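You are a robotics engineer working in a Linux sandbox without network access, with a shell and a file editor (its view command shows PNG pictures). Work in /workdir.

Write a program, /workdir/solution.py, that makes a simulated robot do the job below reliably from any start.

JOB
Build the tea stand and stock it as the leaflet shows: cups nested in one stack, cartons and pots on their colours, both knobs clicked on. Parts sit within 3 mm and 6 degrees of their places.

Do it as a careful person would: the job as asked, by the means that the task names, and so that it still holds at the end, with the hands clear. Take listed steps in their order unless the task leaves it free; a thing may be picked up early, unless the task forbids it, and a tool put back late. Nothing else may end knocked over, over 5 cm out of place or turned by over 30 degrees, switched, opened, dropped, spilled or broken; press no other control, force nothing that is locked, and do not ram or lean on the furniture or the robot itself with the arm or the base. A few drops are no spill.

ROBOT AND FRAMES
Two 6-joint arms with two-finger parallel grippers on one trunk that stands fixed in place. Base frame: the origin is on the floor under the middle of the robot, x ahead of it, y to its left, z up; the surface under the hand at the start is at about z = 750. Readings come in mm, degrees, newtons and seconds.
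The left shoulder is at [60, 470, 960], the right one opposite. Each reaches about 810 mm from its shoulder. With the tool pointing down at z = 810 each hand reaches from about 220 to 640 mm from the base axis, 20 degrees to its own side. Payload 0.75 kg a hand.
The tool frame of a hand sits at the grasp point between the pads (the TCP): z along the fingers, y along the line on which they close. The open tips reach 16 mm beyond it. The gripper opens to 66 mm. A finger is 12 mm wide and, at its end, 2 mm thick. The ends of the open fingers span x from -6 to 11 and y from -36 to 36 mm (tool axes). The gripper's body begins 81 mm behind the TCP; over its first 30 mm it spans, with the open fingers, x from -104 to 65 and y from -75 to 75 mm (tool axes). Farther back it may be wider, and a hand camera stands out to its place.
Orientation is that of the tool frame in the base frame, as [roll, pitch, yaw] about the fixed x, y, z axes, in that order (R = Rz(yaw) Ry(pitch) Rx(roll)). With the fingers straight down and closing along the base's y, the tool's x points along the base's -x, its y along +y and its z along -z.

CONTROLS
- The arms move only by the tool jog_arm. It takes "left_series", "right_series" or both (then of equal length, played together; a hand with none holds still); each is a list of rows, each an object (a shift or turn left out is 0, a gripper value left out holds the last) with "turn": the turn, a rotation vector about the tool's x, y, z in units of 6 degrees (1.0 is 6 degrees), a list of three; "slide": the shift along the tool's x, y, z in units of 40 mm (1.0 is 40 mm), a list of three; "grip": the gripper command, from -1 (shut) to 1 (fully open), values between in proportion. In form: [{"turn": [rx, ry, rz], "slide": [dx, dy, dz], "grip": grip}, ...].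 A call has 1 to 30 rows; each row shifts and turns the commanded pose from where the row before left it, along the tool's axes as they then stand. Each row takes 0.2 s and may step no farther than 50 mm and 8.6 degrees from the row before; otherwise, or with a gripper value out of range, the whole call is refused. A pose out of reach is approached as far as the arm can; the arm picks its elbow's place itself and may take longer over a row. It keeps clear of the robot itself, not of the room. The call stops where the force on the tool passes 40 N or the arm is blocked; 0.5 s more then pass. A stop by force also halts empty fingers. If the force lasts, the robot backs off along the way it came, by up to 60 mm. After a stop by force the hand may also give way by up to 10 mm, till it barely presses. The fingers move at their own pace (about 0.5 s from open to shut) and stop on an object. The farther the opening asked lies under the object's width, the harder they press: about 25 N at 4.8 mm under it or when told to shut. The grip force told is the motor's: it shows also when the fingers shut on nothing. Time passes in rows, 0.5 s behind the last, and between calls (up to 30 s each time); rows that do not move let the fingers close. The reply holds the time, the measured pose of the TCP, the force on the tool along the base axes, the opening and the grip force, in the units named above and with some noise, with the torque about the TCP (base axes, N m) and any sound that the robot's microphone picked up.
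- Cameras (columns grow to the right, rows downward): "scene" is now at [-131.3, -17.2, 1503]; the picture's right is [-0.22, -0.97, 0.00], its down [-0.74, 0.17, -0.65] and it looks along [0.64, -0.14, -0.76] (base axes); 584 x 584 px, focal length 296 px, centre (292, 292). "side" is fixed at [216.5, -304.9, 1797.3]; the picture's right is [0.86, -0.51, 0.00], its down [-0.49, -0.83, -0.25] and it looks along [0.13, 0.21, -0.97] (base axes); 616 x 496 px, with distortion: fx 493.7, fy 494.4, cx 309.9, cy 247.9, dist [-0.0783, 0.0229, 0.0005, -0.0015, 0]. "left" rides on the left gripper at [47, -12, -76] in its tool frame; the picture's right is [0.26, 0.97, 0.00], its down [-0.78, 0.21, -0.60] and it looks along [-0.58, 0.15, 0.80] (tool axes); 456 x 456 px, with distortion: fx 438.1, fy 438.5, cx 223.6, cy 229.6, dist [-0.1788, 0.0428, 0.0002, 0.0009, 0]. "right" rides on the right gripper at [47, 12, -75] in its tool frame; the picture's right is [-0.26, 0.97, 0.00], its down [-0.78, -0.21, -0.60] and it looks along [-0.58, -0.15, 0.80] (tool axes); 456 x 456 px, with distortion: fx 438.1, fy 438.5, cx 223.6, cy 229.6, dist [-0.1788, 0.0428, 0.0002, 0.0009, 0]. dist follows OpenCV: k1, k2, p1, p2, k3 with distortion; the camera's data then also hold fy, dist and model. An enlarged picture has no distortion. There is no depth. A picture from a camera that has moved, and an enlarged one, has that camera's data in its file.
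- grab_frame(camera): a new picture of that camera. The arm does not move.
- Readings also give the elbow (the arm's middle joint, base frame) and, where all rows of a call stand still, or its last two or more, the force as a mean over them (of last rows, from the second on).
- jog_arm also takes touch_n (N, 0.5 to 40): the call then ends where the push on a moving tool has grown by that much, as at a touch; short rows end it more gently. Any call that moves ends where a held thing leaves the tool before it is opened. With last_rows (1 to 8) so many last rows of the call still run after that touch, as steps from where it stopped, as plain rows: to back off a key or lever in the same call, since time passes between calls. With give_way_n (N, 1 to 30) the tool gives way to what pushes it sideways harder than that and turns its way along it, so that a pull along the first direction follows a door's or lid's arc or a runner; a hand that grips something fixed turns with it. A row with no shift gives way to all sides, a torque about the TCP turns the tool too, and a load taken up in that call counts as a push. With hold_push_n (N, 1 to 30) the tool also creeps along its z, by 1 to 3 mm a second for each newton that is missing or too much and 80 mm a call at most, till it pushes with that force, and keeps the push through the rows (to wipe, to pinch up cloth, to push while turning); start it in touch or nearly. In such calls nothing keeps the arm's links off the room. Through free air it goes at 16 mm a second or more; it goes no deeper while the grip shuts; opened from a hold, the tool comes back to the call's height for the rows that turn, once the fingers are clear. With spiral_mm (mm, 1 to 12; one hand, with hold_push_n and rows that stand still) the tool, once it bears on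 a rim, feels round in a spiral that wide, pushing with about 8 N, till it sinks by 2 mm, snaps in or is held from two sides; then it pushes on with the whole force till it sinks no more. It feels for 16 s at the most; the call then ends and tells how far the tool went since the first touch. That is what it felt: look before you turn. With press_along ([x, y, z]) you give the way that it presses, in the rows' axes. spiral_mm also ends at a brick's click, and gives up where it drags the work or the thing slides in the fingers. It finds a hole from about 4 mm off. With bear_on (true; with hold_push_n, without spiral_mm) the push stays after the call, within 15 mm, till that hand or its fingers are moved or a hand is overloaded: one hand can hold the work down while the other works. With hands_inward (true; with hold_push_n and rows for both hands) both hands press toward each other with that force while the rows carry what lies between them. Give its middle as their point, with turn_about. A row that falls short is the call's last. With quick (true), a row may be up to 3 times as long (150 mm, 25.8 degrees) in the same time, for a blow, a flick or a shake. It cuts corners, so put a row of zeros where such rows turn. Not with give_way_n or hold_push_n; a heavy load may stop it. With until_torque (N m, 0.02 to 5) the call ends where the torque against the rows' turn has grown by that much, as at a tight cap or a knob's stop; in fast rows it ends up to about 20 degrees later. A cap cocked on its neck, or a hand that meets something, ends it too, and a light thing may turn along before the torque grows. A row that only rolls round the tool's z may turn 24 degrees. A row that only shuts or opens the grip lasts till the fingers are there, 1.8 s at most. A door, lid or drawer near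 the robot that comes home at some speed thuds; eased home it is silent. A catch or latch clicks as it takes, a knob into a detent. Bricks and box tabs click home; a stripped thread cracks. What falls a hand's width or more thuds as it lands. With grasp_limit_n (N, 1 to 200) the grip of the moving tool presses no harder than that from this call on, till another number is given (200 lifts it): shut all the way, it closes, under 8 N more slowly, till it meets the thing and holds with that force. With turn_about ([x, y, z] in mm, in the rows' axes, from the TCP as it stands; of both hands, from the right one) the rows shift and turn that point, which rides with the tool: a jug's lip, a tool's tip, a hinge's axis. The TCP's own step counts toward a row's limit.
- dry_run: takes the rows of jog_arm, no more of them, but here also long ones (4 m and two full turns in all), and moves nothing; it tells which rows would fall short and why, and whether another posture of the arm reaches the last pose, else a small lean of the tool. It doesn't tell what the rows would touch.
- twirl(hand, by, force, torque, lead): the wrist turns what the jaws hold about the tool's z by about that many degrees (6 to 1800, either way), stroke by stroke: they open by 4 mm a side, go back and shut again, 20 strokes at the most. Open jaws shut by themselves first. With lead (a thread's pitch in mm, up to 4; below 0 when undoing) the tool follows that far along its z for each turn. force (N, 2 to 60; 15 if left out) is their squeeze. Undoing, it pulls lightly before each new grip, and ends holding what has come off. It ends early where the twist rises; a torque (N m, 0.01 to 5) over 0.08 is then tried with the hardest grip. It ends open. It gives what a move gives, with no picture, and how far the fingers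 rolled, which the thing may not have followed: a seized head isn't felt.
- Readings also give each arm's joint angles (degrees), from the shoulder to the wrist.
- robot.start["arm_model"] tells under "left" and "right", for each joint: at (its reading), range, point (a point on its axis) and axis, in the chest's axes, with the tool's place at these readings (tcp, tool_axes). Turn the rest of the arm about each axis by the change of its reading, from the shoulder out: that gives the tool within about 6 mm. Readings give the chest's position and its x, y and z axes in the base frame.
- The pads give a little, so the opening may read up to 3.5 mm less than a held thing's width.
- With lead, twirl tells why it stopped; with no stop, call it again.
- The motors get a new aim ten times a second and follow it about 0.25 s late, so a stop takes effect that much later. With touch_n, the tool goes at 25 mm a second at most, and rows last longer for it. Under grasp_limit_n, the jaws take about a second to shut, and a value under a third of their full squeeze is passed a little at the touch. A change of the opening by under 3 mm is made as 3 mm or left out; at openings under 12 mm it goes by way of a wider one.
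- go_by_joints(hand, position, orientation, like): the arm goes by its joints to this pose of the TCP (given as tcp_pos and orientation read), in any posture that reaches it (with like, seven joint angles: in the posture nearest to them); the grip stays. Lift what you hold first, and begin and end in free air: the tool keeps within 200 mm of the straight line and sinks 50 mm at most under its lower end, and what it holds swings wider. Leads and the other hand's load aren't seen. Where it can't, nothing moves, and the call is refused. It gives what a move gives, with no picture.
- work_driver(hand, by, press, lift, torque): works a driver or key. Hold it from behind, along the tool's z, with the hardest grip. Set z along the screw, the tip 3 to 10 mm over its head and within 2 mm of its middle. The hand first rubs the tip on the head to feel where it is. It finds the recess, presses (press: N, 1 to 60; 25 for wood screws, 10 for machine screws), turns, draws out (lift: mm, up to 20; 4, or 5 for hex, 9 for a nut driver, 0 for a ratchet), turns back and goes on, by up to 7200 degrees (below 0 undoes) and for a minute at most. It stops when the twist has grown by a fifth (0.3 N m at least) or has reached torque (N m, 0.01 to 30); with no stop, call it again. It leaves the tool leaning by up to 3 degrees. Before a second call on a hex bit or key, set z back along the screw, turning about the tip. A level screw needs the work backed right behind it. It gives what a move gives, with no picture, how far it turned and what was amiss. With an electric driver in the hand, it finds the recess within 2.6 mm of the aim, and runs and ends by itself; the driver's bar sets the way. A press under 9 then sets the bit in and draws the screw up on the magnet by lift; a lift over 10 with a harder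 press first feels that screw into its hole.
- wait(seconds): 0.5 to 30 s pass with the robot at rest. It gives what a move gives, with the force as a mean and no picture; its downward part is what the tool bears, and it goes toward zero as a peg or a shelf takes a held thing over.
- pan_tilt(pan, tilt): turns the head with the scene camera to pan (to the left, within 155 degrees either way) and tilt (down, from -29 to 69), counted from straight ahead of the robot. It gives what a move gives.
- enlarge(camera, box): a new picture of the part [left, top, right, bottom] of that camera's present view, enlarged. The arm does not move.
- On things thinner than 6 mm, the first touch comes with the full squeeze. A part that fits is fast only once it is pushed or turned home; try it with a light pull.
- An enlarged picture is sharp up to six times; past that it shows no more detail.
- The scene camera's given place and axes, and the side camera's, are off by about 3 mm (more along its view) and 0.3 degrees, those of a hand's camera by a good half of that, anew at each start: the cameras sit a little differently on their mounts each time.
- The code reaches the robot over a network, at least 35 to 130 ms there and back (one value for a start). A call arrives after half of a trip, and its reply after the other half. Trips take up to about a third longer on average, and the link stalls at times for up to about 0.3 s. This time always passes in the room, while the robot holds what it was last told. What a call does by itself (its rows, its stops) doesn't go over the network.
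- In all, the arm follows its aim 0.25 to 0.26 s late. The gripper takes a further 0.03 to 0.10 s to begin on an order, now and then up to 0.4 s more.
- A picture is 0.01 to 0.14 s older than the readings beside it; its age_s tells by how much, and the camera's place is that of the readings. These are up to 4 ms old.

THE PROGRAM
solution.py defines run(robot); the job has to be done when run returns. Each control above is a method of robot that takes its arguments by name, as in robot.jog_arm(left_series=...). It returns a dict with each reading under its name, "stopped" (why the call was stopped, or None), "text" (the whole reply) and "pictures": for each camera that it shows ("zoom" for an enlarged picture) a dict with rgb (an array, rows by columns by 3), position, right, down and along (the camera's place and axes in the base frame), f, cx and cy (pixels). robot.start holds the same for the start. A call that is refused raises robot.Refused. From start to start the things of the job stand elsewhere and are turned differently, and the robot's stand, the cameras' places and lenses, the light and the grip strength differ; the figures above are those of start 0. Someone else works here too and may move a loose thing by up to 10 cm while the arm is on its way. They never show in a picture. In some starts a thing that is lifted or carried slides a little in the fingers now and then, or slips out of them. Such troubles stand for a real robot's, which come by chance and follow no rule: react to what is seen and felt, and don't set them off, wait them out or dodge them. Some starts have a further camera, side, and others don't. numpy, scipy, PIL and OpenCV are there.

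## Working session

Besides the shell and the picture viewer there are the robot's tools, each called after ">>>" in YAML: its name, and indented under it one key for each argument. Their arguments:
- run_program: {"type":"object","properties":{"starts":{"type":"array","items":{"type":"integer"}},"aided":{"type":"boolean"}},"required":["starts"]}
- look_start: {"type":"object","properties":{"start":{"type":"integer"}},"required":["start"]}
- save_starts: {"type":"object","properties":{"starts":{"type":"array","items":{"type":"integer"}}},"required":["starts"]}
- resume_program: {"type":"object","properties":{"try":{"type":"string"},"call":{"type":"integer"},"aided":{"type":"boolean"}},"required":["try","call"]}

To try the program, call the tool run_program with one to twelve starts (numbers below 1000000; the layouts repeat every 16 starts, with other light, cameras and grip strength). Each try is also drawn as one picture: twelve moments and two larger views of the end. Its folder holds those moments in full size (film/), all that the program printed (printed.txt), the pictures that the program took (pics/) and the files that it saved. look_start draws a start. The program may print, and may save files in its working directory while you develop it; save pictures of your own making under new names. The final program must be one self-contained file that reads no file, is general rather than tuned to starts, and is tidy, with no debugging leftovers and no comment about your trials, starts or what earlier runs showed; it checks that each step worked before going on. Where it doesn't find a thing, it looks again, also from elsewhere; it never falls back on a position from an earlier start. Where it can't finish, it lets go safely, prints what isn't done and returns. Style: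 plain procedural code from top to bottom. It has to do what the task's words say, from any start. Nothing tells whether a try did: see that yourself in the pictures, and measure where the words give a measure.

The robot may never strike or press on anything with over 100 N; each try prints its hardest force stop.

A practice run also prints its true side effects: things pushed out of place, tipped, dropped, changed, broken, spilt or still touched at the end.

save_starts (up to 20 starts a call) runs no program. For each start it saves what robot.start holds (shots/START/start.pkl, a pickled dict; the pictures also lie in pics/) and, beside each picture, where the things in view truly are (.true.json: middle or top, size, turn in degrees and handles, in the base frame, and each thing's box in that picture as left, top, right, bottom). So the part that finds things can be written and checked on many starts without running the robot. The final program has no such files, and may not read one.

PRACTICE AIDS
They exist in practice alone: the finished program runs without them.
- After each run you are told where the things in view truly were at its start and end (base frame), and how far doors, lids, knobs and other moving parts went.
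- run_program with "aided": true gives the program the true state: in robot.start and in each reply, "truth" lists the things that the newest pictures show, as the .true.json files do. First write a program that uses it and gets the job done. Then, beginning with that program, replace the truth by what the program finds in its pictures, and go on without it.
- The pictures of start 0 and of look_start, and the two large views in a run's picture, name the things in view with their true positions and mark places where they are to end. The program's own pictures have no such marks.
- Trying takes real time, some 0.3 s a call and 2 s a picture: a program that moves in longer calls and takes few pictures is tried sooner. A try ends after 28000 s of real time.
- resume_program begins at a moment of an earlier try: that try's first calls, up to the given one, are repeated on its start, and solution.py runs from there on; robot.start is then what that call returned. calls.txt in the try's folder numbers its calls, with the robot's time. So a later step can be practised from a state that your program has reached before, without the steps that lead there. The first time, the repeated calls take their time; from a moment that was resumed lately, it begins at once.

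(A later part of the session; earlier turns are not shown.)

```bash
cd /workdir; cat src/70_handle.py
```

```text
# ---------------------------------------------------------------- fine moves
# The joints' friction is steady only while they keep turning one way. So the tool comes down to its goal without
# ever rising, and the light wrist makes up for what it strays to the side.

def views_of(arm, points):
    """Enlarged views of the points by the scene camera and the resting hand, and the view of this hand."""
    cameras = ["scene"] + ([other(arm)["name"]] if other(arm)["resting"] else [])
    views = [take(camera, points) for camera in cameras] + [take(arm["name"])]
    if base_in_doubt(views):
        find_base()
    return views


def look(arm, points):
    return observe(views_of(arm, points))


def vertical(arm, height):
    """The turns of the joints that raise or lower the tool, with what their friction first takes up."""
    tool = where(arm["tool"])
    sunk = np.clip((slack(arm) - SLACK_UP) / (SLACK_DOWN - SLACK_UP), 0, 1)
    way = np.clip(joints_toward(arm, shifted(tool, np.sign(height) * UP)) / 0.04, -1, 1)
    backlash = sunk if height > 0 else max(0.8 - sunk, 0)
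    return joints_toward(arm, shifted(tool, height * UP)) + backlash * FRICTION * way


def leverage(arm, point):
    """How far a point of the tool moves, in world axes, for a degree of each joint."""
    gear = arm["flange"]["gear"]
    return where(arm["tool"])[:3, :3] @ (gear[:3] + np.radians(np.cross(gear[3:].T, point)).T)


def sideways(arm, point, shift, yaw):
    """The turns of the joints, those of the wrist above all, that shift a point of the tool and turn it about the vertical."""
    tool, gear = where(arm["tool"]), arm["flange"]["gear"]
    fine = shift * min(1, 2.5 / max(norm(shift), 1e-6))
    J = np.vstack([leverage(arm, point), tool[2, :3] @ gear[3:]])
    return AGILITY * (J.T @ np.linalg.solve(J * AGILITY @ J.T, np.r_[fine, yaw])) + joints_toward(arm, shifted(tool, shift - fine))


def align(arm, goal, tolerance):
    """Turns the tool as in the goal and brings it over the goal, at its present height."""
    for _ in range(4):
        tool = where(arm["tool"])
        over = shifted(goal, (tool[2, 3] - goal[2, 3]) * UP)
        miss = difference(tool, over)
        if norm(miss[3:]) < tolerance and norm(miss[:3]) < 2.5:
            break
        turn_joints(arm, joints_toward(arm, over))


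def descend(arm, point, goal, least=3.0, most=30.0, press=5.0, leeway=0.0, exact=np.inf):
    """Lowers the tool in ever smaller steps till a point of it is as in the goal pose, and as exactly as asked.

    Returns False where it comes to bear on something."""
    last, waits = None, 0
    for _ in range(45):
        tool = where(arm["tool"])
        error = apply(goal, point) - apply(tool, point)
        aside = error * (1, 1, 0) * max(0, 1 - leeway / max(norm(error[:2]), 1e-6))
        down = error[2] < -0.6
        if not down and norm(aside) < exact + 0.06 * waits:
            return True
        waits += not down
        yaw = turn_vector(goal[:3, :3] @ tool[:3, :3].T)[2]
        drop = max(error[2], min(-least, 0.45 * error[2]), -most) if down else 0
        shift = (0.55 if drop < -5 else 0.75) * aside + (0 if last is None else 0.2 * (aside - last))
        by = sideways(arm, point, shift, 0.5 * np.sign(yaw) * max(abs(yaw) - 0.08 - leeway / 2, 0))
        last = aside
        if turn_joints(arm, by + (vertical(arm, min(drop, -1.3)) if down else 0)) or push(arm) > press:
            return False
    return False


def rub(arm, point, goal):
    """Slides a point of the tool that bears lightly on a rim to and fro across its goal. Returns whether it sinks in."""
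    top, aim = apply(where(arm["tool"]), point)[2], arm["aim"]
    for _ in range(6):
        tool = where(arm["tool"])
        toward = unit((apply(goal, point) - apply(tool, point)) * (1, 1, 0))
        yaw = turn_vector(goal[:3, :3] @ tool[:3, :3].T)[2]
        ease = joints_toward(arm, shifted(tool, 0.5 * (push(arm) - 2.5) * UP))
        if turn_joints(arm, sideways(arm, point, 1.1 * toward, 0.5 * yaw) + ease):
            break
        if apply(where(arm["tool"]), point)[2] < top - 2:
            return True
    jog(arm, [aim])
    return False


def rise(arm, height):
    """Lifts the tool straight up by about that much, or as far as the arm reaches."""
    top = where(arm["tool"])[2, 3] + height
    for _ in range(4):
        lack = top - where(arm["tool"])[2, 3]
        if lack < 3:
            break
        by = joints_toward(arm, tool_at(arm, raised(arm, arm["q"], lack + max(push(arm), 0)))) + vertical(arm, 0.01)
        turn_joints(arm, by, 10)


def relax(arm):
    """Takes the push out of the arm, so that the hand does not sink."""
    if push(arm) > 1.3:
        turn_joints(arm, joints_toward(arm, shifted(where(arm["tool"]), (0.85 * push(arm) + 1.5) * UP)))


# ---------------------------------------------------------------- taking hold and letting go

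def holds(arm):
    return arm["held"] is not None and arm["opening"] > max(0.3 * arm["grasp"]["width"], arm["grasp"]["width"] - 8)


def attach(arm, thing, grasp):
    """Lets a thing ride with the hand that has shut on it, squared up between the pads."""
    T = inverse(where(arm["tool"])) @ where(thing)
    pad = apply(inverse(T), PAD)
    if not thing["shape"]["round"]:
        R = turn(np.degrees(np.cross(T[:3, :3] @ grasp["T"][:3, 1], (0, 1, 0)))) @ T[:3, :3]
        T = pose(PAD - R @ pad, R)
    T[1, 3] -= apply(T, apply(grasp["T"], PAD))[1]
    rolled = abs(grasp["roll"] * T[:3, 0])
    put(arm["grip"], where(arm["tool"]), arm["tool"], np.r_[0.8, 0.25 + 0.04 * norm(rolled), 0.8, (0.5, 1.0, 0.5) + 0.3 * rolled])
    put(thing, where(arm["tool"]) @ T, arm["grip"], np.full(6, 0.05))
    arm.update(held=thing, grasp=grasp)


def let_go(arm, carrier):
    """Opens the hand and takes it up."""
    thing, grasp = arm["held"], arm["grasp"]
    relax(arm)
    put(thing, where(thing), carrier, (0.8, 0.8, 0.8, 1, 1, 0.5))
    arm["held"] = None
    set_opening(arm, grasp["release"])
    rise(arm, grasp["depth"] + 15)


def loosen_touched(thing):
    """Allows for a thing having pushed the base, and the parts on it that it touches."""
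    base, points = THINGS["base"], apply(where(thing), skin(thing["shape"]))
    loosen(base, (1.5, 1.5, 0, 0, 0, 0.5))
    for near in known_things():
        if near["on"] is base and distance_to(near["shape"], where(near), points).min() < 4:
            loosen(near, (0.5, 0.5, 0.3, 0.7, 0.2 if near["kind"] in ("wall", "rail") else 0.7, 0.1))


def look_held(arm, place=None, touched=False):
    """Looks at what the hand holds, which may have slid and turned, and at its place. Returns whether it is seen in the hand."""
    thing, grip = arm["held"], arm["grip"]
    if not holds(arm):
        return False
    loosen(grip, (0.3, 0.1, 0.3, 0.2, 0.4, 0.2))
    if touched:
        loosen(grip, (0.7, 0.3, 0.7, 0.5, 1.5, 0.3))
        loosen_touched(thing)
    views = views_of(arm, np.vstack([surroundings(thing, where(f)) for f in (place or thing, thing)]))
    down = unit(-where(arm["tool"])[2, :3] * (1, 0, 1))
    rolled = arm["grasp"]["roll"] * (inverse(where(arm["tool"])) @ where(thing))[:3, 0]
    slips = [(slide, (0, pivot, 0)) for slide in (0, 5, 10, 15, -5) for pivot in (0, -7, 7)]
    slips += [(slide, share * rolled) for slide in (0, 4) for share in (0.5, 1) if rolled.any()]
    guesses = [pose(PAD + slide * down, turn(spin)) @ pose(-PAD) @ grip["T"] for slide, spin in slips]
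    share = observe_anew(views, thing, grip, guesses, (3, 0.4, 3, 1.5, 4, 0.7))
    if place:
        follow(place)
    return holds(arm) and share >= SEEN


def pick(arm, thing, plan):
    """Takes a thing from where it stands. Returns whether it is seen in the hand."""
    grasp = plan["grasp"]
    put(thing, plan["start"], thing["on"], (1.2, 1.2, 0.3, 0.3, 0.3, 0.1 if thing["shape"]["round"] else 1.2))
    arm["resting"] = False
    set_opening(arm, grasp["opening"])
    if not travel(arm, shifted(where(thing) @ grasp["T"], (grasp["depth"] + HOVER) * UP)):
        return False
    for height in (grasp["depth"] + 4, 0):
        groups = look(arm, surroundings(thing, where(thing)))
        thing["known"] = agreement(groups, thing)[0] > 0.4
        if forget_moved(groups) or not thing["known"]:
            rise(arm, 50)
            return False
        if height:
            align(arm, where(thing) @ grasp["T"], 1.0)
        if not descend(arm, PAD, shifted(where(thing) @ grasp["T"], height * UP), least=3 if height else 2, exact=1.0):
            rise(arm, grasp["depth"] + HOVER)
            return False
    set_opening(arm, 0)
    attach(arm, thing, grasp)
    if arm["opening"] > grasp["widest"]:
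        let_go(arm, plan["carrier"])
        return False
    rise(arm, 40)
    if thing["kind"] == "cup":
        loosen(arm["grip"], (1, 0.5, 1, 2, 1, 2))
    return look_held(arm)


# ---------------------------------------------------------------- putting things in their places
# A place is a frame with "gates": the heights above it at which the thing has to be exactly over it.

def hand_pose(arm, T):
    """The pose of the tool that brings what it holds to T."""
    return T @ inverse(where(arm["held"])) @ where(arm["tool"])


def foot_of(arm):
    """The foot of what the hand holds, in the tool's axes."""
    return (inverse(where(arm["tool"])) @ where(arm["held"]))[:3, 3]


def lower_held(arm, place, offset, **options):
    """Lowers the foot of what the hand holds to a point in the axes of its place."""
    return descend(arm, foot_of(arm), hand_pose(arm, where(place) @ pose(offset)), **options)


def height_in(thing, place):
    return where(thing)[2, 3] - where(place)[2, 3]


def follow(place):
    """Moves a place over the tops of the parts that carry it."""
    things = [below["thing"] for below in place["below"]]
    tops = [apply(inverse(where(place["on"])) @ where(thing), thing["shape"]["height"] * UP) for thing in things]
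    if tops:
        x, y, z = np.mean(tops, axis=0)
        place["T"] = pose((x, y, z - CUP_SINK if place["kind"] == "cup" else place["T"][2, 3]), place["T"][:3, :3])
    if len(tops) == 2:
        x, y, _ = (tops[1] - tops[0]) @ place["T"][:3, :3]
        place["T"] = place["T"] @ flat(0, 0, 0, np.degrees(np.arctan(y / x)))


def lodged(thing, place):
    """Whether all of a thing's foot is so far down in its place that it stays there when it is let go."""
    corners = thing["shape"]["corners"]
    foot = apply(inverse(where(place)) @ where(thing), corners[corners[:, 2] < 0.1])
    return -5 < foot[:, 2].max() < place["lodge"] and norm(foot[:, :2].mean(0)) < place["lodge"]


def enter(arm, place, aside):
    """Lowers what the hand holds through the gates of its place till it is down or bears on something."""
    thing = arm["held"]
    for number, gate in enumerate(place["gates"]):
        leeway = 0.4 * number
        if height_in(thing, place) > gate + 15:
            if not lower_held(arm, place, (*aside, gate + 9), leeway=leeway) or not look_held(arm, place):
                return
        if height_in(thing, place) > gate - 4:
            lower_held(arm, place, (*aside, gate + 2.5), least=1.5, press=3, leeway=leeway, exact=0.6)
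            if not (lower_held(arm, place, (*aside, gate - 4.5), least=1.5, most=2.5, press=2.5, leeway=leeway)
                    or height_in(thing, place) < gate + 2 and rub(arm, foot_of(arm), hand_pose(arm, where(place) @ pose((*aside, 0))))):
                return
    if place["kind"] == "cup" and place["below"]:
        lower_held(arm, place, (0, 0, 8), least=2, most=12, press=2.5, exact=0.8)
    lower_held(arm, place, (0, 0, -1), least=2.5, most=6 if place["gates"] else 20, press=3.5, leeway=1.2)


def seat(arm, place):
    """Takes what the hand holds to its place. Returns whether it is seen to be down in it."""
    thing, first_gate = arm["held"], max(place["gates"], default=0)
    clear = max(entry_height(thing, where(place), relief()) - 10, first_gate)
    if not travel(arm, hand_pose(arm, shifted(where(place), (clear + HOVER) * UP))) or not look_held(arm, place):
        return False
    for aside in PECKS:
        if height_in(thing, place) > clear + 12:
            align(arm, hand_pose(arm, where(place)), 0.5)
            if clear > first_gate + 10:
                lower_held(arm, place, (0, 0, clear + 3), exact=1.0)
        enter(arm, place, aside)
        relax(arm)
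        if not look_held(arm, place, True):
            return False
        if lodged(thing, place):
            return True
        height, turned = height_in(thing, place), norm(difference(where(place), where(thing))[3:5])
        if place["kind"] in PLATES and height < first_gate - 6:
            continue        # drawn up out of their slots, it would take the walls along
        if place["kind"] == "wall" and height < first_gate - 1.5 and rub(arm, foot_of(arm), hand_pose(arm, where(place))):
            continue
        gate = min([gate for gate in place["gates"] if gate > height - 5], default=height)
        loosen_touched(thing)
        rise(arm, (gate + 9 if turned < 2 else clear + HOVER) - height)
        if not look_held(arm, place):
            return False
    return False


def tamp(arm, thing):
    """Pushes a knob that has just been let go down with the fingertips till it snaps on."""
    set_opening(arm, 0)
    look(arm, surroundings(thing, where(thing)))
    tool, points = where(arm["tool"]), finger_points(arm["opening"])
    heights = apply(tool, points)[:, 2]
    tip = np.mean(points[heights < heights.min() + 1.5], axis=0) * (1, 0, 1)
    on_top = shifted(tool, apply(where(thing), thing["shape"]["height"] * UP) - apply(tool, tip))
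    if descend(arm, tip, shifted(on_top, 6 * UP), exact=1.0):
        descend(arm, tip, shifted(on_top, -15 * UP), least=2, most=2.5, press=3, leeway=0.5)
        more, aim = -1.5 * np.degrees(np.degrees(leverage(arm, tip)[2] / 1000) / STIFFNESS), arm["aim"]
        snaps = sum(t["snapped"] for t in THINGS.values())
        for _ in range(7):
            if STATE["snaps"] > snaps or arm["force"] > 28 or turn_joints(arm, more):
                break
        jog(arm, [aim])
    loosen_touched(thing)
    rise(arm, 25)
```

```bash
cd /workdir; cat src/80_job.py
```

```text
# ---------------------------------------------------------------- the job

def tray_point(arm, point):
    """A point in the tray's axes, with x counted toward this arm's side."""
    return apply(where(THINGS["tray"]), np.multiply(point, (-arm["side"], 1, 1)))


def go_and_see(arm, eye, target):
    T = viewpoint(arm, eye, target)
    arm["resting"] = False
    if T is None or not travel(arm, T):
        return []
    view = take(arm["name"])
    return [frozen(view)] if observe([view]) else []


def rest(arm):
    """Takes a hand aside, to where its camera sees the stand."""
    if not arm["resting"]:
        set_opening(arm, 66)
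        go_and_see(arm, tray_point(arm, (470, -150, 330)), apply(where(THINGS["base"]), (0, 0, 50)))
        arm["resting"] = True


def search_table():
    """Looks from all sides for the loose things that are not known."""
    views = []
    find_base()
    for arm in ARMS.values():
        rest(other(arm))
        for eye, target in SURVEY_LOOKS:
            views += go_and_see(arm, tray_point(arm, eye), tray_point(arm, target))
        rest(arm)
    scene = table_views()
    forget_moved(observe(scene))
    views += [frozen(view) for view in scene]
    for thing in THINGS.values():
        if not thing["known"] and thing["T"][:3, 3].any():
            find_again(thing, views)
    for view in views:
        explain(view)
    for kinds in 2 * (("wall",) + PLATES, ("cup",), CARTONS, POTS, ("knob",), ("rail",)):
        for thing in THINGS.values():
            if thing["kind"] in kinds and not thing["known"]:
                find(thing, views)


def survey():
    """Finds all parts, and the errors of both arms. Returns whether the kit was found."""
    for arm in ARMS.values():
        travel(arm, tool_pose((300, arm["side"] * 520, 1080), -UP, (-1, 0, 0)))
    if not find_kit():
        return False
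    for arm in ARMS.values():
        for eye, target in SURVEY_LOOKS:
            T = viewpoint(arm, tray_point(arm, eye), tray_point(arm, target))
            if T is not None and travel(arm, T) and calibrate(arm) > 0.6:
                break
        else:
            return False
        rest(arm)
    search_table()
    return True


def set_up(robot):
    start = robot.start
    STATE.update(robot=robot, wide=start["pictures"])
    STATE["scene"] = frame(np.eye(4), frame(stated_pose(start["pictures"]["scene"])), (3, 3, 5, 0.3, 0.3, 0.3))
    for hand in ("left", "right"):
        set_up_arm(start, hand)
    note_reply(start)
    set_up_things()


def leaflet():
    """The places on the stand, in the order in which they are filled."""
    base, places = THINGS["base"], []
    way, floor = np.sign(base["T"][0, 0]), DECK - RECESS_DEPTH

    def add(kind, T, gates, lodge=4.5, below=()):
        places.append(frame(T, base, kind=kind, nominal=T, gates=gates, lodge=lodge, below=below, thing=None))

    for side in (way, -way):
        add("wall", flat(0, side * WALL_Y, DECK - GROOVE_DEPTH), (GROOVE_DEPTH,))
    for side in (-way, way):
        add("divider", flat(side * DIVIDER_X, 0, DECK, 90), (48, 23.5), 15)
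    for colour in CARTONS[::int(way)] + POTS[::int(way)]:
        add(colour, flat(POCKET_X[colour], 0, floor, 90), (RECESS_DEPTH,))
    add("cup", flat(CUP_X, 0, floor), (RECESS_DEPTH,), 6)
    for number in range(1, 5):
        add("cup", flat(CUP_X, 0, floor + number * CUP_PITCH), (), 14, places[-1:])
    for side in (-way, way):
        add("panel", flat(side * PANEL_X, 0, DECK, 90), (48, 23.5), 15)
    panels = places[-2:]
    add("rail", flat(0, 0, DECK + 135), (22,), 12, panels)
    for panel in panels[::-1]:
        add("knob", flat(panel["T"][0, 3], 0, DECK + 145), (12,), 6, [panel])
    return places


def sits(thing, place):
    """Whether a thing is where its place is, well within what the job allows."""
    misses = np.array([difference(T, where(thing)) for T in twins(thing, where(THINGS["base"]) @ place["nominal"])])
    return bool((norm(misses[:, :3], axis=1) < 2.7).any() and norm(misses[:, 3:5], axis=1).min() < 4.5
                and (thing["shape"]["round"] or abs(misses[:, 5]).min() < 4.5))


def stop_at(thing, T):
    """A place on the table at which a thing is set down for a while."""
    tray = THINGS["tray"]
    return frame(inverse(where(tray)) @ T, tray, kind="stop", below=(),
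                 gates=(11,) if thing["kind"] in PLATES else (), lodge=20 if thing["kind"] == "rail" else 7)


def relay(thing, land, sources, targets):
    """The plan that brings a thing to a free place from which it can be taken on to its own, or None."""
    plan = plan_relay(thing, sources, targets, land)
    return plan and dict(plan, cost=plan["cost"] + (10 if thing["kind"] == "wall" else 2), thing=thing, place=stop_at(thing, plan["end"]))


def choose(place):
    """The thing and the plan by which a place is best filled, or a thing is brought nearer to it."""
    things = [t for t in known_things() if t["kind"] == place["kind"] and not t["done"]]
    things = [t for t in things if t["on"] is THINGS["base"]] or things
    ends = [sites_for(thing, where(place)) for thing in things]
    plans = [dict(plan, thing=thing, place=place) for thing, (_, *sites) in zip(things, ends) if (plan := plan_direct(*sites))]
    for thing, sites in zip(things, ends):
        if min((plan["cost"] for plan in plans), default=np.inf) > 6 and (plan := relay(thing, *sites)):
            plans.append(plan)
    return min(plans, key=lambda plan: plan["cost"], default=None)


def look_after(arm, thing, place):
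    """Finds how a thing stands that has been let go at a place."""
    put(thing, where(place), place["on"], (1, 1, 2 if place["kind"] == "cup" else 0.6, 0.8, 0.8, 1))
    loosen(THINGS["base"], (1, 1, 0, 0, 0, 0.3))
    views = views_of(arm, surroundings(thing, where(place)))
    guesses = [thing["T"] @ pose((0, 0, z), turn(lean)) for z in (2, 8) for lean in ((0, 0, 0), (6, 0, 0), (-6, 0, 0), (0, 6, 0), (0, -6, 0))]
    thing["known"] = observe_anew(views, thing, thing, guesses, (4, 4, 3, 3, 3, 3)) >= SEEN or thing["snapped"]


def set_back(arm, taken_at):
    """Lowers what the hand holds to where the tool was when it took it."""
    clear = entry_height(arm["held"], taken_at @ inverse(where(arm["tool"])) @ where(arm["held"]), relief())
    travel(arm, shifted(taken_at, (clear + HOVER) * UP))
    align(arm, taken_at, 1.0)
    descend(arm, foot_of(arm), taken_at, least=2, most=15, press=3.5)


def clicked(thing):
    """Whether a knob that has been let go was heard to snap on."""
    thing["snapped"] = thing["snapped"] or STATE["snaps"] > sum(t["snapped"] for t in THINGS.values())
    return thing["snapped"]


def carry(plan):
    """Takes a thing to the end of its plan, or else back to where it was, and lets it go. Returns whether it is seen at the end."""
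    arm, thing, place = plan["arm"], plan["thing"], plan["place"]
    place["T"] = inverse(where(place["on"])) @ plan["end"]
    follow(place)
    rest(other(arm))
    plan["carrier"] = thing["on"]
    origin = stop_at(thing, plan["start"]) if thing["on"] is THINGS["tray"] else place
    if not (pick(arm, thing, plan) and seat(arm, place)):
        if thing["known"]:
            thing["failed"].append((plan["start"] @ plan["grasp"]["T"])[:3, :3])
        place = origin
        if holds(arm) and not (look_held(arm) and seat(arm, place)) and holds(arm):
            set_back(arm, hand_pose(arm, where(place)))
    if not holds(arm):
        if arm["held"]:
            let_go(arm, THINGS["tray"])
            put(thing, where(place), place["on"], np.ones(6))
            thing["known"] = False
        return False
    let_go(arm, place["on"])
    look_after(arm, thing, place)
    for _ in range(3 if place["kind"] == "knob" else 0):
        if not clicked(thing) and thing["known"] and lodged(thing, place):
            tamp(arm, thing)
            clicked(thing)
            look_after(arm, thing, place)
    return thing["known"] and place is plan["place"]


def filled(place):
    """Whether a part is seen to be in this place for good, which is then noted."""
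    for thing in known_things():
        if thing["kind"] == place["kind"] and thing["on"] is THINGS["base"] and not thing["done"]:
            if thing["snapped"] if thing["kind"] == "knob" else (lodged if thing["kind"] == "cup" else sits)(thing, place):
                thing["done"], place["thing"] = True, thing
                return True
    return False


def fill(place):
    """Brings a part to its place. Returns whether it sits there."""
    for _ in range(7):
        if len(known_things()) < len(THINGS):
            search_table()
            if filled(place):
                return True
        follow(place)
        plan = choose(place)
        if plan and carry(plan) and filled(place):
            return True
    return False


def move_rail_aside(place):
    """Takes the rail from behind the base while the hands can still reach it there."""
    rail = THINGS["rail"]
    for _ in range(3):
        if len(known_things()) < len(THINGS):
            search_table()
        plan = rail["known"] and relay(rail, *sites_for(rail, where(place)))
        if not plan or carry(plan):
            return


def report(places):
    """Looks at the stand from both sides and from above, and prints what is not done."""
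    base = THINGS["base"]
    observe([take(camera, around(where(base), (-170, 170), (-70, 70), (0, 200))) for camera in ("scene", *ARMS)])
    for place in places:
        if place["thing"] is None:
            print("Not done: the place of the %s at %s on the base is not filled." % (place["kind"], place["nominal"][:3, 3].round()))
        elif not sits(place["thing"], place):
            print("In doubt: the %s is not seen exactly in its place." % place["thing"]["name"])


def run(robot):
    set_up(robot)
    places = []
    try:
        if survey():
            places = leaflet()
            move_rail_aside(next(place for place in places if place["kind"] == "rail"))
            for place in places:
                if not fill(place):
                    break
        else:
            print("Not done: the kit was not found, and nothing was moved.")
    except robot.Refused as refusal:
        print("The robot refused a call:", refusal)
    for arm in ARMS.values():
        if arm["held"]:
            descend(arm, foot_of(arm), shifted(where(arm["tool"]), -400 * UP), most=10, press=3)
            let_go(arm, THINGS["tray"])
    if places:
        for arm in ARMS.values():
            rest(arm)
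        report(places)
```

```bash
cd /workdir; cat src/50_look.py
```

```text
# ---------------------------------------------------------------- looking

def take(camera, points=None):
    """A view of a camera: the whole picture, or enlarged so that it just shows the given points."""
    eye, wide = (STATE["scene"] if camera == "scene" else ARMS[camera]["camera"]), STATE["wide"][camera]
    size = np.array(wide["rgb"].shape[1::-1])
    if points is not None:
        X = apply(inverse(where(eye)), points)
        pixels = project(wide, X[X[:, 2] > 20])
    if points is None or not len(pixels) or np.ptp(pixels, axis=0).max() > 0.8 * size.min():
        reply = STATE["robot"].grab_frame(camera=camera)
    else:
        half = max(np.ptp(pixels, axis=0).max() / 2, size.min() / 11.5)
        middle = np.clip((pixels.min(0) + pixels.max(0)) / 2, half, size - half)
        box = np.r_[np.ceil(middle - half), np.floor(middle + half)].astype(int).tolist()
        reply = STATE["robot"].enlarge(camera=camera, box=box)
    picture = reply["pictures"].get("zoom") or reply["pictures"][camera]
    if "left_tcp_pos" in reply:
        note_reply(reply)
    if camera == "scene":
        eye["on"]["T"] = stated_pose(picture)
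    return dict(picture, frame=eye, camera=camera, robot=[body for arm in ARMS.values() for body in bodies_of(arm)])


def frozen(view):
    """A view that stays of use after the robot has moved on."""
    tray = THINGS["tray"]
    return dict(view, frame=frame(inverse(where(tray)) @ where(view["frame"]), tray),
                robot=[frame(where(body), shape=body["shape"]) for body in view["robot"]])


def around(T, x, y, z):
    """The corners of a box in the axes of a pose."""
    return apply(T, list(itertools.product(x, y, z)))


def observe(views, things=None):
    """Fits the known things and the arms to views taken together, unless the fit turns out a bad one."""
    things = known_things() if things is None else things
    for thing in things:
        loosen(thing, (0.08, 0.08, 0.03, 0.02, 0.02, 0.03))
    fingers = [finger for view in views if view["camera"] in ARMS and "dist" in view for finger in ARMS[view["camera"]]["fingers"]]
    memory = remember()
    groups = fit(views, things + fingers)
    judged = [g for g in groups if g["thing"]["slot"] is not None]
    bad = [view for view in views if agreement(judged, view=view)[0] < 0.35]
    if bad:
        restore(memory)
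        rest = [view for view in views if not any(view is b for b in bad)]
        return observe(rest, things) if rest else []
    return groups


def observe_anew(views, thing, f, guesses, sigmas):
    """Observes, and if the thing's edges agree poorly, tries other poses of the frame that carries it.

    Returns the share of its edges that are found in the end. A fit that finds few of them is not kept."""
    before, found = remember(), []
    share, count = agreement(observe(views), thing)
    if share > 0.6:
        return share
    after = remember()
    for T in guesses:
        restore(before)
        f["T"] = T
        loosen(f, sigmas)
        found.append((agreement(fit(views, [thing]), thing)[1], f["T"]))
    most, T = max(found, key=lambda item: item[0])
    restore(after)
    if most > 1.4 * count + 10:
        restore(before)
        f["T"] = T
        loosen(f, np.minimum(sigmas, 1))
        share = agreement(observe(views), thing)[0]
    if share < SEEN:
        restore(before)
        observe(views, [t for t in known_things() if t is not thing])
    return share


def surroundings(thing, T, margin=25):
    low, high = thing["shape"]["low"] - margin, thing["shape"]["high"] + margin
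    return around(T, *zip(low, high))


def find_base():
    """Looks at the base, and seeks it all round its last place if it is not there. The parts on it go along."""
    base = THINGS["base"]
    cameras = ["scene"] + [hand for hand, arm in ARMS.items() if arm["resting"]]
    views = [take(camera, surroundings(base, where(base), 70)) for camera in cameras]
    guesses = [base["T"] @ flat(x, y, 0) for x, y in itertools.product(range(-90, 91, 30), repeat=2) if np.hypot(x, y) < 110]
    observe_anew(views, base, base, guesses, (12, 12, 0, 0, 0, 5))


def base_in_doubt(views):
    """Whether the views miss many of the base's edges where they should show them."""
    memory = remember()
    groups = fit(views, [THINGS["base"]])
    restore(memory)
    return sum(len(g["good"]) for g in groups) > 40 and agreement(groups)[0] < 0.6


def forget_moved(groups):
    """Forgets the loose things that the groups should show and do not. Returns whether there were any."""
    loose = [t for t in known_things() if t["on"] is THINGS["tray"] and t["kind"] != "base"]
    moved = [t for t in loose if sum(len(g["good"]) for g in groups if g["thing"] is t) > 40 and agreement(groups, t)[0] < 0.25]
    for thing in moved:
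        thing["known"] = False
    return bool(moved)


# ---------------------------------------------------------------- finding things anywhere on the table

def likeness(logs, colours):
    """How well log colours fit expected ones, from 0 to 1, whatever the shading."""
    gap = logs - colours
    shade, slack = gap.mean(-1), 0.09 + 0.35 * colours.std(-1)
    return np.exp(-0.5 * (3 * gap.var(-1) / slack ** 2 + (np.maximum(abs(shade) - 0.3, 0) / 0.3) ** 2))


def explain(view, thing=None):
    """Adds coarse cells to a view: their log colours without the cast, how far known things explain them, and their depth.

    With a thing, only the cells that show this newly found thing are renewed."""
    C, things = where(view["frame"]), known_things()
    if thing is None:
        logs = np.log(cv2.resize(view["rgb"], None, fx=1 / CELL, fy=1 / CELL, interpolation=cv2.INTER_AREA) + np.float32(DARK))
        pixels = (np.mgrid[:logs.shape[0], :logs.shape[1]][::-1].reshape(2, -1).T + 0.5) * CELL
        view["rays"] = sight(view, pixels) @ C[:3, :3].T
    depth, owner, colour = cast([(b["shape"], where(b)) for b in ([thing] if thing else things + view["robot"])], C[:3, 3], view["rays"])
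    if thing is None:
        gap = logs.reshape(-1, 3) - colour
        teal = np.isfinite(gap[:, 0]) & (colour @ (-1, 0, 1) > 0.25)
        casts = [np.median(gap[part], axis=0) for part in (teal, np.isfinite(gap[:, 0]) & ~teal) if part.sum() > 100]
        view["logs"] = logs - np.float32(np.mean(casts, axis=0) if casts else 0)
        robot = (owner >= len(things)).reshape(logs.shape[:2]).astype(np.uint8)
        view["depth"] = np.where(cv2.dilate(robot, np.ones((5, 5))), 0, depth.reshape(robot.shape)).astype(np.float32)
        explained = np.nan_to_num(likeness(view["logs"], colour.reshape(logs.shape)), nan=0.7)
        view["explained"] = cv2.dilate(explained.astype(np.float32), np.ones((2, 2)))
    else:
        nearer = depth.reshape(view["depth"].shape) < view["depth"]
        view["depth"][nearer] = depth[nearer.ravel()]
        view["explained"][nearer] = 1


def evidence(view, body):
    """For each cell, how much it speaks for an unknown thing of this shape's colours (up to 1) or against it."""
    match = np.max([likeness(view["logs"], np.log(np.multiply(c, 0.8) + DARK)) for c in body["colours"]], axis=0)
    return ((0.15 + 0.85 * match) * (1 - view["explained"]) - 0.3 * (1 - match) * view["explained"]).astype(np.float32)


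def candidates(thing, views, resting, yaws, pitch=4.0):
    """Poses on the tray's plane at which a thing would fill unexplained patches of its colour, with their scores."""
    xs, ys = np.arange(-520, 520, pitch), np.arange(-250, 220, pitch)
    tray, body = where(THINGS["tray"]), thing["shape"]
    levels = np.linspace(0, min(apply(resting, body["corners"])[:, 2].max(), body["height"]), 9)[1::2]
    reach = np.arange(-int(body["radius"] / pitch) - 4, int(body["radius"] / pitch) + 5) * pitch
    grid = apply(tray, np.stack(np.meshgrid(xs, ys, levels), -1).reshape(-1, 3))
    total, seen = np.zeros((2, len(ys), len(xs) * len(levels)), np.float32)
    for view in views:
        X = apply(inverse(where(view["frame"])), grid).astype(np.float32)
        X[:, 2] = np.maximum(X[:, 2], 1)
        pixels = project(view, X).reshape(len(ys), -1, 2)
        weight = (read_pixels(view["depth"], pixels / CELL) > norm(X, axis=1).reshape(seen.shape) - 8) & in_picture(view, pixels)
        total += weight * read_pixels(evidence(view, body), pixels / CELL)
        seen += weight
    layers = (total / (seen + 0.5)).reshape(len(ys), len(xs), -1)
    scores = np.zeros((len(yaws), len(ys), len(xs)))
    for (turned, yaw), (layer, z) in itertools.product(enumerate(yaws), enumerate(levels)):
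        gap = distance_to(body, flat(0, 0, 0, yaw) @ resting, np.dstack(np.meshgrid(reach, reach, z)).reshape(-1, 3))
        inside, outside = gap < 1, (gap > 5) & (gap < 13)
        for image, area, weight in ((layers[..., layer], inside, 1), (np.maximum(layers[..., layer], 0), outside, -0.7)):
            kernel = area.reshape(len(reach), -1) / max(area.sum(), 1)
            scores[turned] += weight * cv2.filter2D(image, -1, kernel) / len(levels)
    best, turned = scores.max(0), scores.argmax(0)
    found = []
    for row, column in np.argwhere((best == cv2.dilate(best, np.ones((7, 7)))) & (best > 0.08)):
        x, y = xs[column], ys[row]
        floor = 0 if abs(x) < 372 and -190 < y < 130 else TABLE_Z - TRAY_Z
        found.append((best[row, column], tray @ flat(x, y, floor, yaws[turned[row, column]]) @ resting))
    return sorted(found, key=lambda item: -item[0])


def try_pose(thing, T, sigmas, views):
    """Fits a thing from a guessed pose. Returns the share of its edges that the views then show, and their number."""
    put(thing, T, THINGS["tray"], sigmas)
    thing["known"] = True
    return agreement(fit(views, [thing]), thing)


def find_again(thing, views):
    """Looks for a lost thing where it was last believed to be."""
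    memory = remember()
    loosen(thing, (2, 2, 1, 1, 1, 2))
    thing["known"] = True
    share, count = agreement(fit(views, [thing]), thing)
    if share < 0.55 or count < 25:
        restore(memory)


def find(thing, views):
    """Looks in explained views for a thing that stands anywhere on the table. Returns whether it is known now."""
    thing["known"] = False
    yaws = [0] if thing["shape"]["round"] else np.arange(0, 180, 12)
    memory, best, merit = remember(), None, 0.0
    for score, T in candidates(thing, views, np.eye(4), yaws)[:4]:
        if score > merit:
            share, count = try_pose(thing, T, (5, 5, 0.5, 0.2, 0.2, 0.2 if thing["shape"]["round"] else 8), views)
            if share > 0.45 and count > 8 and score * share > merit:
                best, merit = remember(), score * share
            restore(memory)
    if best:
        restore(best)
        for view in views:
            explain(view, thing)
    return thing["known"]


# ---------------------------------------------------------------- the first survey

def tray_in(view):
    """The pose of the tray by the outline of its colour, or None."""
    logs = np.log(cv2.GaussianBlur(view["rgb"], (0, 0), 1) + np.float32(DARK))
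    teal = (logs[..., 1] - logs[..., 0] > 0.25) & (logs[..., 2] - logs[..., 0] > 0.25) & (abs(logs[..., 2] - logs[..., 1]) < 0.35)
    teal = cv2.morphologyEx(teal.astype(np.uint8), cv2.MORPH_OPEN, np.ones((2, 2)), anchor=(0, 0))
    C = where(view["frame"])
    rays = sight(view, np.argwhere(teal)[:, ::-1] + 1.5) @ C[:3, :3].T
    rays = rays[rays[:, 2] < -0.1]
    points = (C[:2, 3] + rays[:, :2] * ((TRAY_Z + 3 - C[2, 3]) / rays[:, 2:])).astype(np.float32)
    for radius in (520, 450, 420) if len(points) > 200 else ():
        centre = np.percentile(points, (3, 97), axis=0).mean(0)
        points = points[norm(points - centre, axis=1) < radius]
        middle, (width, depth), angle = cv2.minAreaRect(points)
        if abs(max(width, depth) - 744) < 50 and abs(min(width, depth) - 320) < 50:
            return flat(*middle, TRAY_Z, (angle if width > depth else angle + 90) % 180 - 180) @ pose((0, 30, 0))
    return None


def table_views():
    """Three enlarged views of the scene camera that cover the tray and the table round it."""
    tray = where(THINGS["tray"])
    return [take("scene", around(tray, (x - 150, x + 150), (-270, 160), (0, 60))) for x in (-270, 0, 270)]


def calibrate(arm):
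    """Finds how a hand's camera sits on its mount, by the fingers' edges at two openings. Returns the share of them found."""
    views = []
    for opening in (20, 46):
        set_opening(arm, opening)
        views.append(dict(take(arm["name"]), robot=[dict(finger) for finger in arm["fingers"]]))
    memory, outcomes = remember(), []
    for shift in [(0, 0, 0), *itertools.product((-3, 3), repeat=3)]:
        restore(memory)
        arm["camera"]["T"] = pose(shift) @ arm["mount"]
        prior, drift = STATE["covariance"], np.zeros(len(STATE["covariance"]))
        for schedule in ((2.5, 1.5), (2.0, 1.3, 1.0, 0.8)):
            groups = [group for view in views for group in expected_edges(view, view["robot"])]
            if groups and len(schedule) == 2:
                search(groups, prior, drift)
            if groups:
                STATE["covariance"] = refine(groups, prior, drift, schedule)
        outcomes.append((*agreement(groups), remember()))
    share, count, best = max(outcomes, key=lambda outcome: outcome[1])
    restore(best if share > 0.6 and count > 60 else memory)
    return share if count > 60 else 0.0


def set_up_things():
    for name, kind, _ in [("tray", "tray", None)] + PARTS:
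        THINGS[name] = frame(np.eye(4), THINGS.get("tray"), np.ones(6), shape=SHAPES[kind],
                             kind=kind, name=name, play=EDGE_PLAY.get(kind, 0.1), known=False, done=False, snapped=False, failed=[])


def find_kit():
    """Finds the tray, and the wooden parts in their holders. Returns the views of the table, if it has."""
    tray, base = THINGS["tray"], THINGS["base"]
    for head in (None, (0, 50), (-25, 50), (25, 50)):
        if head:
            note_reply(STATE["robot"].pan_tilt(pan=head[0], tilt=head[1]))
        T = tray_in(take("scene"))
        if T is None:
            continue
        put(tray, T, None, (8, 8, 0.1, 0.02, 0.02, 1.2))
        tray["known"] = True
        holders = [THINGS[name] for name, _, home in PARTS if home is not None]
        for name, _, home in PARTS:
            if home is not None:
                put(THINGS[name], T @ home, tray, (0.8, 0.4, 0.1, 0.4, 0.05, 0.15))
                THINGS[name]["known"] = True
        views = table_views()
        if agreement(observe(views, holders))[0] < 0.5:
            continue
        memory, outcomes = remember(), []
        for yaw in (0, 180):
            share, count = try_pose(base, where(tray) @ flat(0, 0, 0, yaw), (15, 8, 0.1, 0.03, 0.03, 2.5), views)
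            outcomes.append((share * count, share, remember()))
            restore(memory)
        _, share, memory = max(outcomes, key=lambda outcome: outcome[0])
        restore(memory)
        if share > 0.5:
            return views
    return []
```

```bash
cd /workdir; cat src/30_vision.py
```

```text
# ---------------------------------------------------------------- cameras

def project(picture, X):
    """Pixels of points that are given in the camera's axes."""
    x, y = X[:, 0] / X[:, 2], X[:, 1] / X[:, 2]
    if "dist" in picture:
        k1, k2, p1, p2, k3 = picture["dist"]
        r2 = np.minimum(x * x + y * y, 1.5)
        gain = 1 + r2 * (k1 + r2 * (k2 + r2 * k3))
        x, y = x * gain + 2 * p1 * x * y + p2 * (r2 + 2 * x * x), y * gain + p1 * (r2 + 2 * y * y) + 2 * p2 * x * y
    return np.c_[picture["f"] * x + picture["cx"], picture.get("fy", picture["f"]) * y + picture["cy"]]


def sight(picture, pixels):
    """Unit rays through pixels, in the camera's axes."""
    focal = np.array([picture["f"], picture.get("fy", picture["f"])])
    rays = np.c_[(pixels - (picture["cx"], picture["cy"])) / focal, np.ones(len(pixels))]
    for _ in range(6 if "dist" in picture else 0):
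        rays[:, :2] += (pixels - project(picture, rays)) / focal
    return unit(rays)


def stated_pose(picture):
    return pose(picture["position"], nearest_rotation([picture["right"], picture["down"], picture["along"]]))


def in_picture(picture, pixels, border=0):
    height, width = picture["rgb"].shape[:2]
    return np.all((pixels > border) & (pixels < (width - border, height - border)), axis=-1)


def read_pixels(image, pixels):
    where = np.ascontiguousarray(pixels - 0.5, np.float32)
    return cv2.remap(image, where, None, cv2.INTER_LINEAR, borderMode=cv2.BORDER_REPLICATE)


# ---------------------------------------------------------------- what is believed about poses
# A frame is a dict with a pose "T", given in the frame that it rides "on" or in the world. All estimated frames
# share one covariance, in which each has a slot of six numbers. A thing is a frame with a "shape".

def frame(T, on=None, sigmas=None, **more):
    f = dict(T=np.array(T, float), on=on, slot=None, **more)
    if sigmas is not None:
        size = len(STATE["covariance"])
        STATE["covariance"] = np.pad(STATE["covariance"], (0, 6))
        f.update(slot=np.arange(size, size + 6), gear=np.eye(6), total=np.zeros(6))
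        FRAMES.append(f)
        loosen(f, sigmas)
    return f


def loosen(f, sigmas, keep=1.0):
    """Adds doubt to a frame's pose, keeping the given share of its former error."""
    covariance, slot = STATE["covariance"], f["slot"]
    covariance[slot] *= keep
    covariance[:, slot] *= keep
    covariance[slot, slot] += np.square(sigmas)


def put(f, T, on, sigmas):
    """Starts a frame anew at a pose in the world."""
    f.update(T=inverse(where(on)) @ T, on=on)
    loosen(f, sigmas, keep=0)


def where(f):
    return np.eye(4) if f is None else where(f["on"]) @ f["T"]


def carriers(f):
    """The estimated frames whose poses move this one, by their slots."""
    found = {} if f["on"] is None else carriers(f["on"])
    return found if f["slot"] is None else {**found, f["slot"][0]: f}


def nudge(change):
    for f in FRAMES:
        f["T"] = f["T"] @ step(f["gear"] @ change[f["slot"]])
        f["total"] = f["total"] + change[f["slot"]]


def remember():
    return STATE["covariance"].copy(), [dict(f) for f in FRAMES]


def restore(memory):
    STATE["covariance"] = memory[0].copy()
    for f, saved in zip(FRAMES, memory[1]):
        f.update(saved)


def motion(f, against, P):
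    """How points of a frame move against another, in world axes, with the slots that matter."""
    mine, others = carriers(f), carriers(against)
    slots, columns = [], []
    for key in sorted(set(mine) ^ set(others)):
        carrier, sign = (mine[key], 1) if key in mine else (others[key], -1)
        F = where(carrier)
        spin = np.radians(np.cross(F[:3, :3].T[None], (P - F[:3, 3])[:, None])).transpose(0, 2, 1)
        columns.append(sign * np.concatenate([np.broadcast_to(F[:3, :3], spin.shape), spin], axis=2) @ carrier["gear"])
        slots.append(carrier["slot"])
    return np.concatenate(columns, axis=2), np.concatenate(slots)


def doubt_of(thing, against):
    """The standard error of a thing's corners against another frame."""
    J, slots = motion(thing, against, apply(where(thing), [thing["shape"]["low"], thing["shape"]["high"]]))
    return np.sqrt(np.einsum("nij,jk,nik->", J, STATE["covariance"][np.ix_(slots, slots)], J) / 2)


# ---------------------------------------------------------------- fitting shapes to the edges in pictures
# A view is a picture with the "frame" of its camera and the bodies of the "robot" at that time.
# A group holds the edge points of one thing in one view.

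def outline_points(body, eye):
    """Edge points of a body, with the lines along which its round faces turn away from the eye."""
    points, tangents, edges = [body["points"]], [body["tangents"]], [body["edges"]]
    for solid in body["solids"]:
        if solid["cone"] and solid["colour"] is not None:
            x, y, radius, slope = solid["cone"]
            z = np.arange(-solid["offsets"][0] + 1, solid["offsets"][1] - 0.9, EDGE_STEP)
            cosine = (radius + slope * eye[2]) / max(np.hypot(eye[0] - x, eye[1] - y), 1e-6)
            for side in (-1, 1) if abs(cosine) < 0.95 and len(z) else ():
                a = np.arctan2(eye[1] - y, eye[0] - x) + side * np.arccos(cosine)
                points.append(np.c_[x + (radius + slope * z) * np.cos(a), y + (radius + slope * z) * np.sin(a), z])
                tangents.append(np.tile(unit([slope * np.cos(a), slope * np.sin(a), 1]), (len(z), 1)))
                edges.append(np.full(len(z), ROUND_EDGE + len(edges)))
    return np.vstack(points), np.vstack(tangents), np.concatenate(edges)


def known_things():
    return [t for t in THINGS.values() if t["known"]]


def expected_edges(view, things, spacing=5.0):
    """For each thing, the edge points that this view should show, and the change of colour across each."""
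    C, bodies = where(view["frame"]), known_things() + view["robot"]
    found = []
    for thing in things:
        M = inverse(C) @ where(thing)
        points, tangents, edges = outline_points(thing["shape"], inverse(M)[:3, 3])
        X = apply(M, points)
        X[:, 2] = np.maximum(X[:, 2], 1e-3)
        pixels = project(view, X)
        along = project(view, X + 0.1 * tangents @ M[:3, :3].T) - pixels
        pitch = norm(along, axis=1) * 10 * EDGE_STEP
        run = np.floor(np.cumsum(np.minimum(pitch / spacing, 1)))
        keep = in_picture(view, pixels, 5) & (X[:, 2] > 15) & (np.diff(run, prepend=0) > 0)
        keep &= pitch > 0.25 * EDGE_STEP * view["f"] / X[:, 2]
        if keep.any():
            found.append(dict(view=view, thing=thing, points=points[keep], edges=edges[keep], pixels=pixels[keep],
                              across=unit(along[keep])[:, ::-1] * (1, -1), range=norm(X[keep], axis=1)))
    if not found:
        return []
    pixels, across, reach, edges = (np.concatenate([g[key] for g in found]) for key in ("pixels", "across", "range", "edges"))
    aside = np.maximum(0.4, 0.15 * view["f"] / reach)[:, None] * across
    probes = np.vstack([pixels + k * aside + k * (2.2 * across if abs(k) > 1 else 0) / 2 for k in (-1, 1, -2, 2)])
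    depth, owner, colour = cast([(b["shape"], where(b)) for b in bodies], C[:3, 3], sight(view, probes) @ C[:3, :3].T)
    depth, owner, colour = depth.reshape(4, -1), owner.reshape(4, -1), colour.reshape(4, -1, 3)
    index = np.concatenate([np.full(len(g["points"]), [b is g["thing"] for b in bodies].index(True)) for g in found])
    slack = 1.0 + 3 * norm(aside, axis=1) * reach / view["f"]
    slack = np.where(edges >= ROUND_EDGE, slack + 6, slack)
    real = ((owner[:2] == index) & (abs(depth[:2] - reach) < slack)).any(0) & (depth[:2] > reach - slack - 5).all(0)
    change = colour[1] - colour[0]
    with np.errstate(invalid="ignore"):
        size = norm(change, axis=1)
        real &= (size > 0.25) & (norm(colour[2] - colour[0], axis=1) + norm(colour[3] - colour[1], axis=1) < 0.6 * size)
    start = 0
    for group in found:
        part = slice(start, start + len(group["points"]))
        start = part.stop
        group["change"] = change[part] - SHADE * change[part].mean(1, keepdims=True)
        for key in ("points", "edges", "pixels", "across", "range", "change"):
            group[key] = group[key][real[part]]
    return [g for g in found if len(g["points"])]


def locate(group):
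    """Sets the pixels of a group's points, and returns how they move with the numbers in its slots."""
    view = group["view"]
    C = where(view["frame"])
    P = apply(where(group["thing"]), group["points"])
    X = (P - C[:3, 3]) @ C[:3, :3]
    group["pixels"] = project(view, X)
    slope = np.stack([project(view, X + 0.01 * axis) - group["pixels"] for axis in C[:3, :3]], axis=2) * 100
    J, group["slots"] = motion(group["thing"], view["frame"], P)
    return slope @ J


def side_by_side(groups, blocks):
    """One matrix of the groups' blocks, with a column for each slot that any of them has."""
    slots = np.unique(np.concatenate([g["slots"] for g in groups]))
    rows = [np.zeros(block.shape[:-1] + slots.shape) for block in blocks]
    for row, group, block in zip(rows, groups, blocks):
        row[..., np.searchsorted(slots, group["slots"])] = block
    return np.concatenate(rows), slots


def edge_strength(group, pixels, reach, width=1.0):
    """The picture's change of colour of the expected kind, at whole steps of width pixels across each edge point."""
    view, across = group["view"], group["across"]
    if width not in view.setdefault("smooth", {}):
        view["smooth"][width] = cv2.GaussianBlur(view["rgb"].astype(np.float32), (0, 0), 0.7 * width)
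    line = pixels[:, None] + width * np.arange(-reach - 1, reach + 2)[None, :, None] * across[:, None]
    along = (across[:, ::-1] * (1, -1))[:, None]
    profile = sum(read_pixels(view["smooth"][width], line + k * along) for k in (-1.5, 0, 1.5)) / 3
    weights = unit(group["change"]) / (profile.mean(1) + DARK)
    return np.einsum("nsc,nc->ns", profile[:, 2:] - profile[:, :-2], weights) / 2


def find_edges(group, pixels, reach, doubt):
    """For each edge point, how far across it the picture's edge lies, and how clear that edge is (0 to 1)."""
    strength = edge_strength(group, pixels, reach + 1)
    middle, offsets = strength[:, 1:-1], np.arange(-reach, reach + 1)
    peak = (middle >= strength[:, :-2]) & (middle > strength[:, 2:])
    clear = np.clip(middle / (0.03 + 0.08 * norm(group["change"], axis=1))[:, None], 0, 1.5) * peak
    best = (clear * np.exp(-0.5 * (offsets / doubt) ** 2)).argmax(1)
    rows = np.arange(len(best))
    before, at, after = (strength[rows, best + k] for k in range(3))
    fine = np.clip((before - after) / np.minimum(2 * (before - 2 * at + after), -1e-9), -0.5, 0.5)
    return offsets[best] + fine, np.clip((clear[rows, best] - 0.3) / 0.6, 0, 1)


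def refine(groups, prior, drift, schedule):
    """Robust least squares on the edges. The drift is the change since the prior. Returns the new covariance."""
    for doubt in schedule:
        blocks, weights, scales = [], [], []
        for group in groups:
            blocks.append(np.einsum("ni,nij->nj", group["across"], locate(group)))
            miss, clear = find_edges(group, group["pixels"], int(2 * doubt + 1), doubt)
            blur = np.hypot(0.3, group["thing"]["play"] * group["view"]["f"] / group["range"])
            crowd = np.bincount(group["edges"])[group["edges"]]
            group.update(miss=miss, good=(clear > 0.3) & (abs(miss) < 0.5 + 2 * blur))
            weights.append(clear / blur ** 2 / (1 + crowd / 5))
            scales.append(np.hypot(0.5 * doubt, blur))
        J, slots = side_by_side(groups, blocks)
        miss, weight, scale = (np.concatenate(a) for a in ([g["miss"] for g in groups], weights, scales))
        stiffness = np.linalg.inv(prior[np.ix_(slots, slots)])
        change = np.zeros(len(slots))
        for _ in range(4):
            w = weight / (1 + ((miss - J @ change) / scale) ** 2) ** 2
            H = (J.T * w) @ J + stiffness
            change = np.linalg.solve(H, J.T @ (w * miss) - stiffness @ drift[slots])
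        gain = prior[:, slots] @ stiffness
        total = gain @ (drift[slots] + change)
        nudge(total - drift)
        drift[:] = total
    covariance = prior - gain @ (prior[slots] - np.linalg.solve(H, gain.T))
    return (covariance + covariance.T) / 2


def search(groups, covariance, drift, rounds=4, count=480):
    """Moves the frames to where the edges agree best, among poses drawn from the covariance, if these differ much."""
    some = slice(None, None, max(1, sum(len(g["points"]) for g in groups) // 260))
    J, slots = side_by_side(groups, [locate(g)[some] for g in groups])
    root = np.linalg.cholesky(covariance[np.ix_(slots, slots)] + 1e-9 * np.eye(len(slots)))
    J = J @ root
    sizes, axes = np.linalg.eigh(np.einsum("nij,nik->jk", J, J) / len(J))
    sizes, axes = np.sqrt(np.maximum(sizes[-6:], 1e-9)), axes[:, -6:]
    if norm(sizes) < 1.5:
        return False
    J = np.split(J @ axes, np.cumsum([len(g["points"][some]) for g in groups])[:-1])
    random = np.random.default_rng(0)
    leaders, jitter = np.zeros((1, 6)), np.ones(6)
    for width in np.geomspace(np.clip(norm(sizes) / 4, 1.5, 7), 1.2, rounds):
        trials = np.repeat(leaders, count // len(leaders), axis=0)
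        trials = np.vstack([leaders, trials + random.normal(size=trials.shape) * jitter])
        score = -0.004 * sum(len(slope) for slope in J) * (trials ** 2).sum(1)
        for group, slope in zip(groups, J):
            moved = group["pixels"][some] + np.einsum("nij,hj->hni", slope, trials)
            gradient = read_pixels(gradients(group["view"], width), moved)
            wanted = (group["across"][some, :, None] * unit(group["change"][some])[:, None]).reshape(-1, 6)
            wanted = wanted / (0.08 + 0.15 * norm(group["change"][some], axis=1, keepdims=True))
            score += np.tanh(np.einsum("hnc,nc->hn", gradient, wanted.astype(np.float32))).sum(1)
        leaders = trials[np.argsort(-score)[:8]]
        jitter = np.minimum(0.6, 0.6 * width / sizes)
    change = covariance[:, slots] @ np.linalg.solve(root.T, axes @ leaders[0])
    nudge(change)
    drift += change
    return True


def gradients(view, width):
    width = round(width * 2) / 2
    if width not in view.setdefault("gradients", {}):
        smooth = cv2.GaussianBlur(np.log(view["rgb"].astype(np.float32) + DARK), (0, 0), width)
        view["gradients"][width] = np.dstack([cv2.Sobel(smooth, -1, *d, scale=width / 8) for d in ((1, 0), (0, 1))])
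    return view["gradients"][width]


def fit(views, things):
    """Corrects all frames so that the things' edges lie on the pictures' edges. Well known things come first."""
    prior = covariance = STATE["covariance"]
    drift = np.zeros(len(prior))
    groups = [g for view in views for g in expected_edges(view, things)]
    steady = [t for t in things if t is THINGS["tray"] or t["slot"] is not None and doubt_of(t, THINGS["tray"]) < 2.5]
    stages = [[g for g in groups if g["view"] is view and any(g["thing"] is t for t in steady)] for view in views]
    stages += [[g for g in groups if g["thing"] is thing] for thing in things if not any(thing is t for t in steady)]
    done = []
    for stage in stages:
        done += stage
        if stage and (search(stage, covariance, drift) or len(done) == len(stage)):
            covariance = refine(done, prior, drift, (2.5, 1.5))
    groups = [g for view in views for g in expected_edges(view, things)]
    if groups:
        STATE["covariance"] = refine(groups, prior, drift, (2.0, 1.3, 1.0, 0.8))
    return groups


def agreement(groups, thing=None, view=None):
    """The share of expected edge points that were found, and their number."""
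    good = [g["good"] for g in groups if (thing is None or g["thing"] is thing) and (view is None or g["view"] is view)]
    good = np.concatenate(good + [np.zeros(0, bool)])
    return good.sum() / max(len(good), 1), int(good.sum())
```

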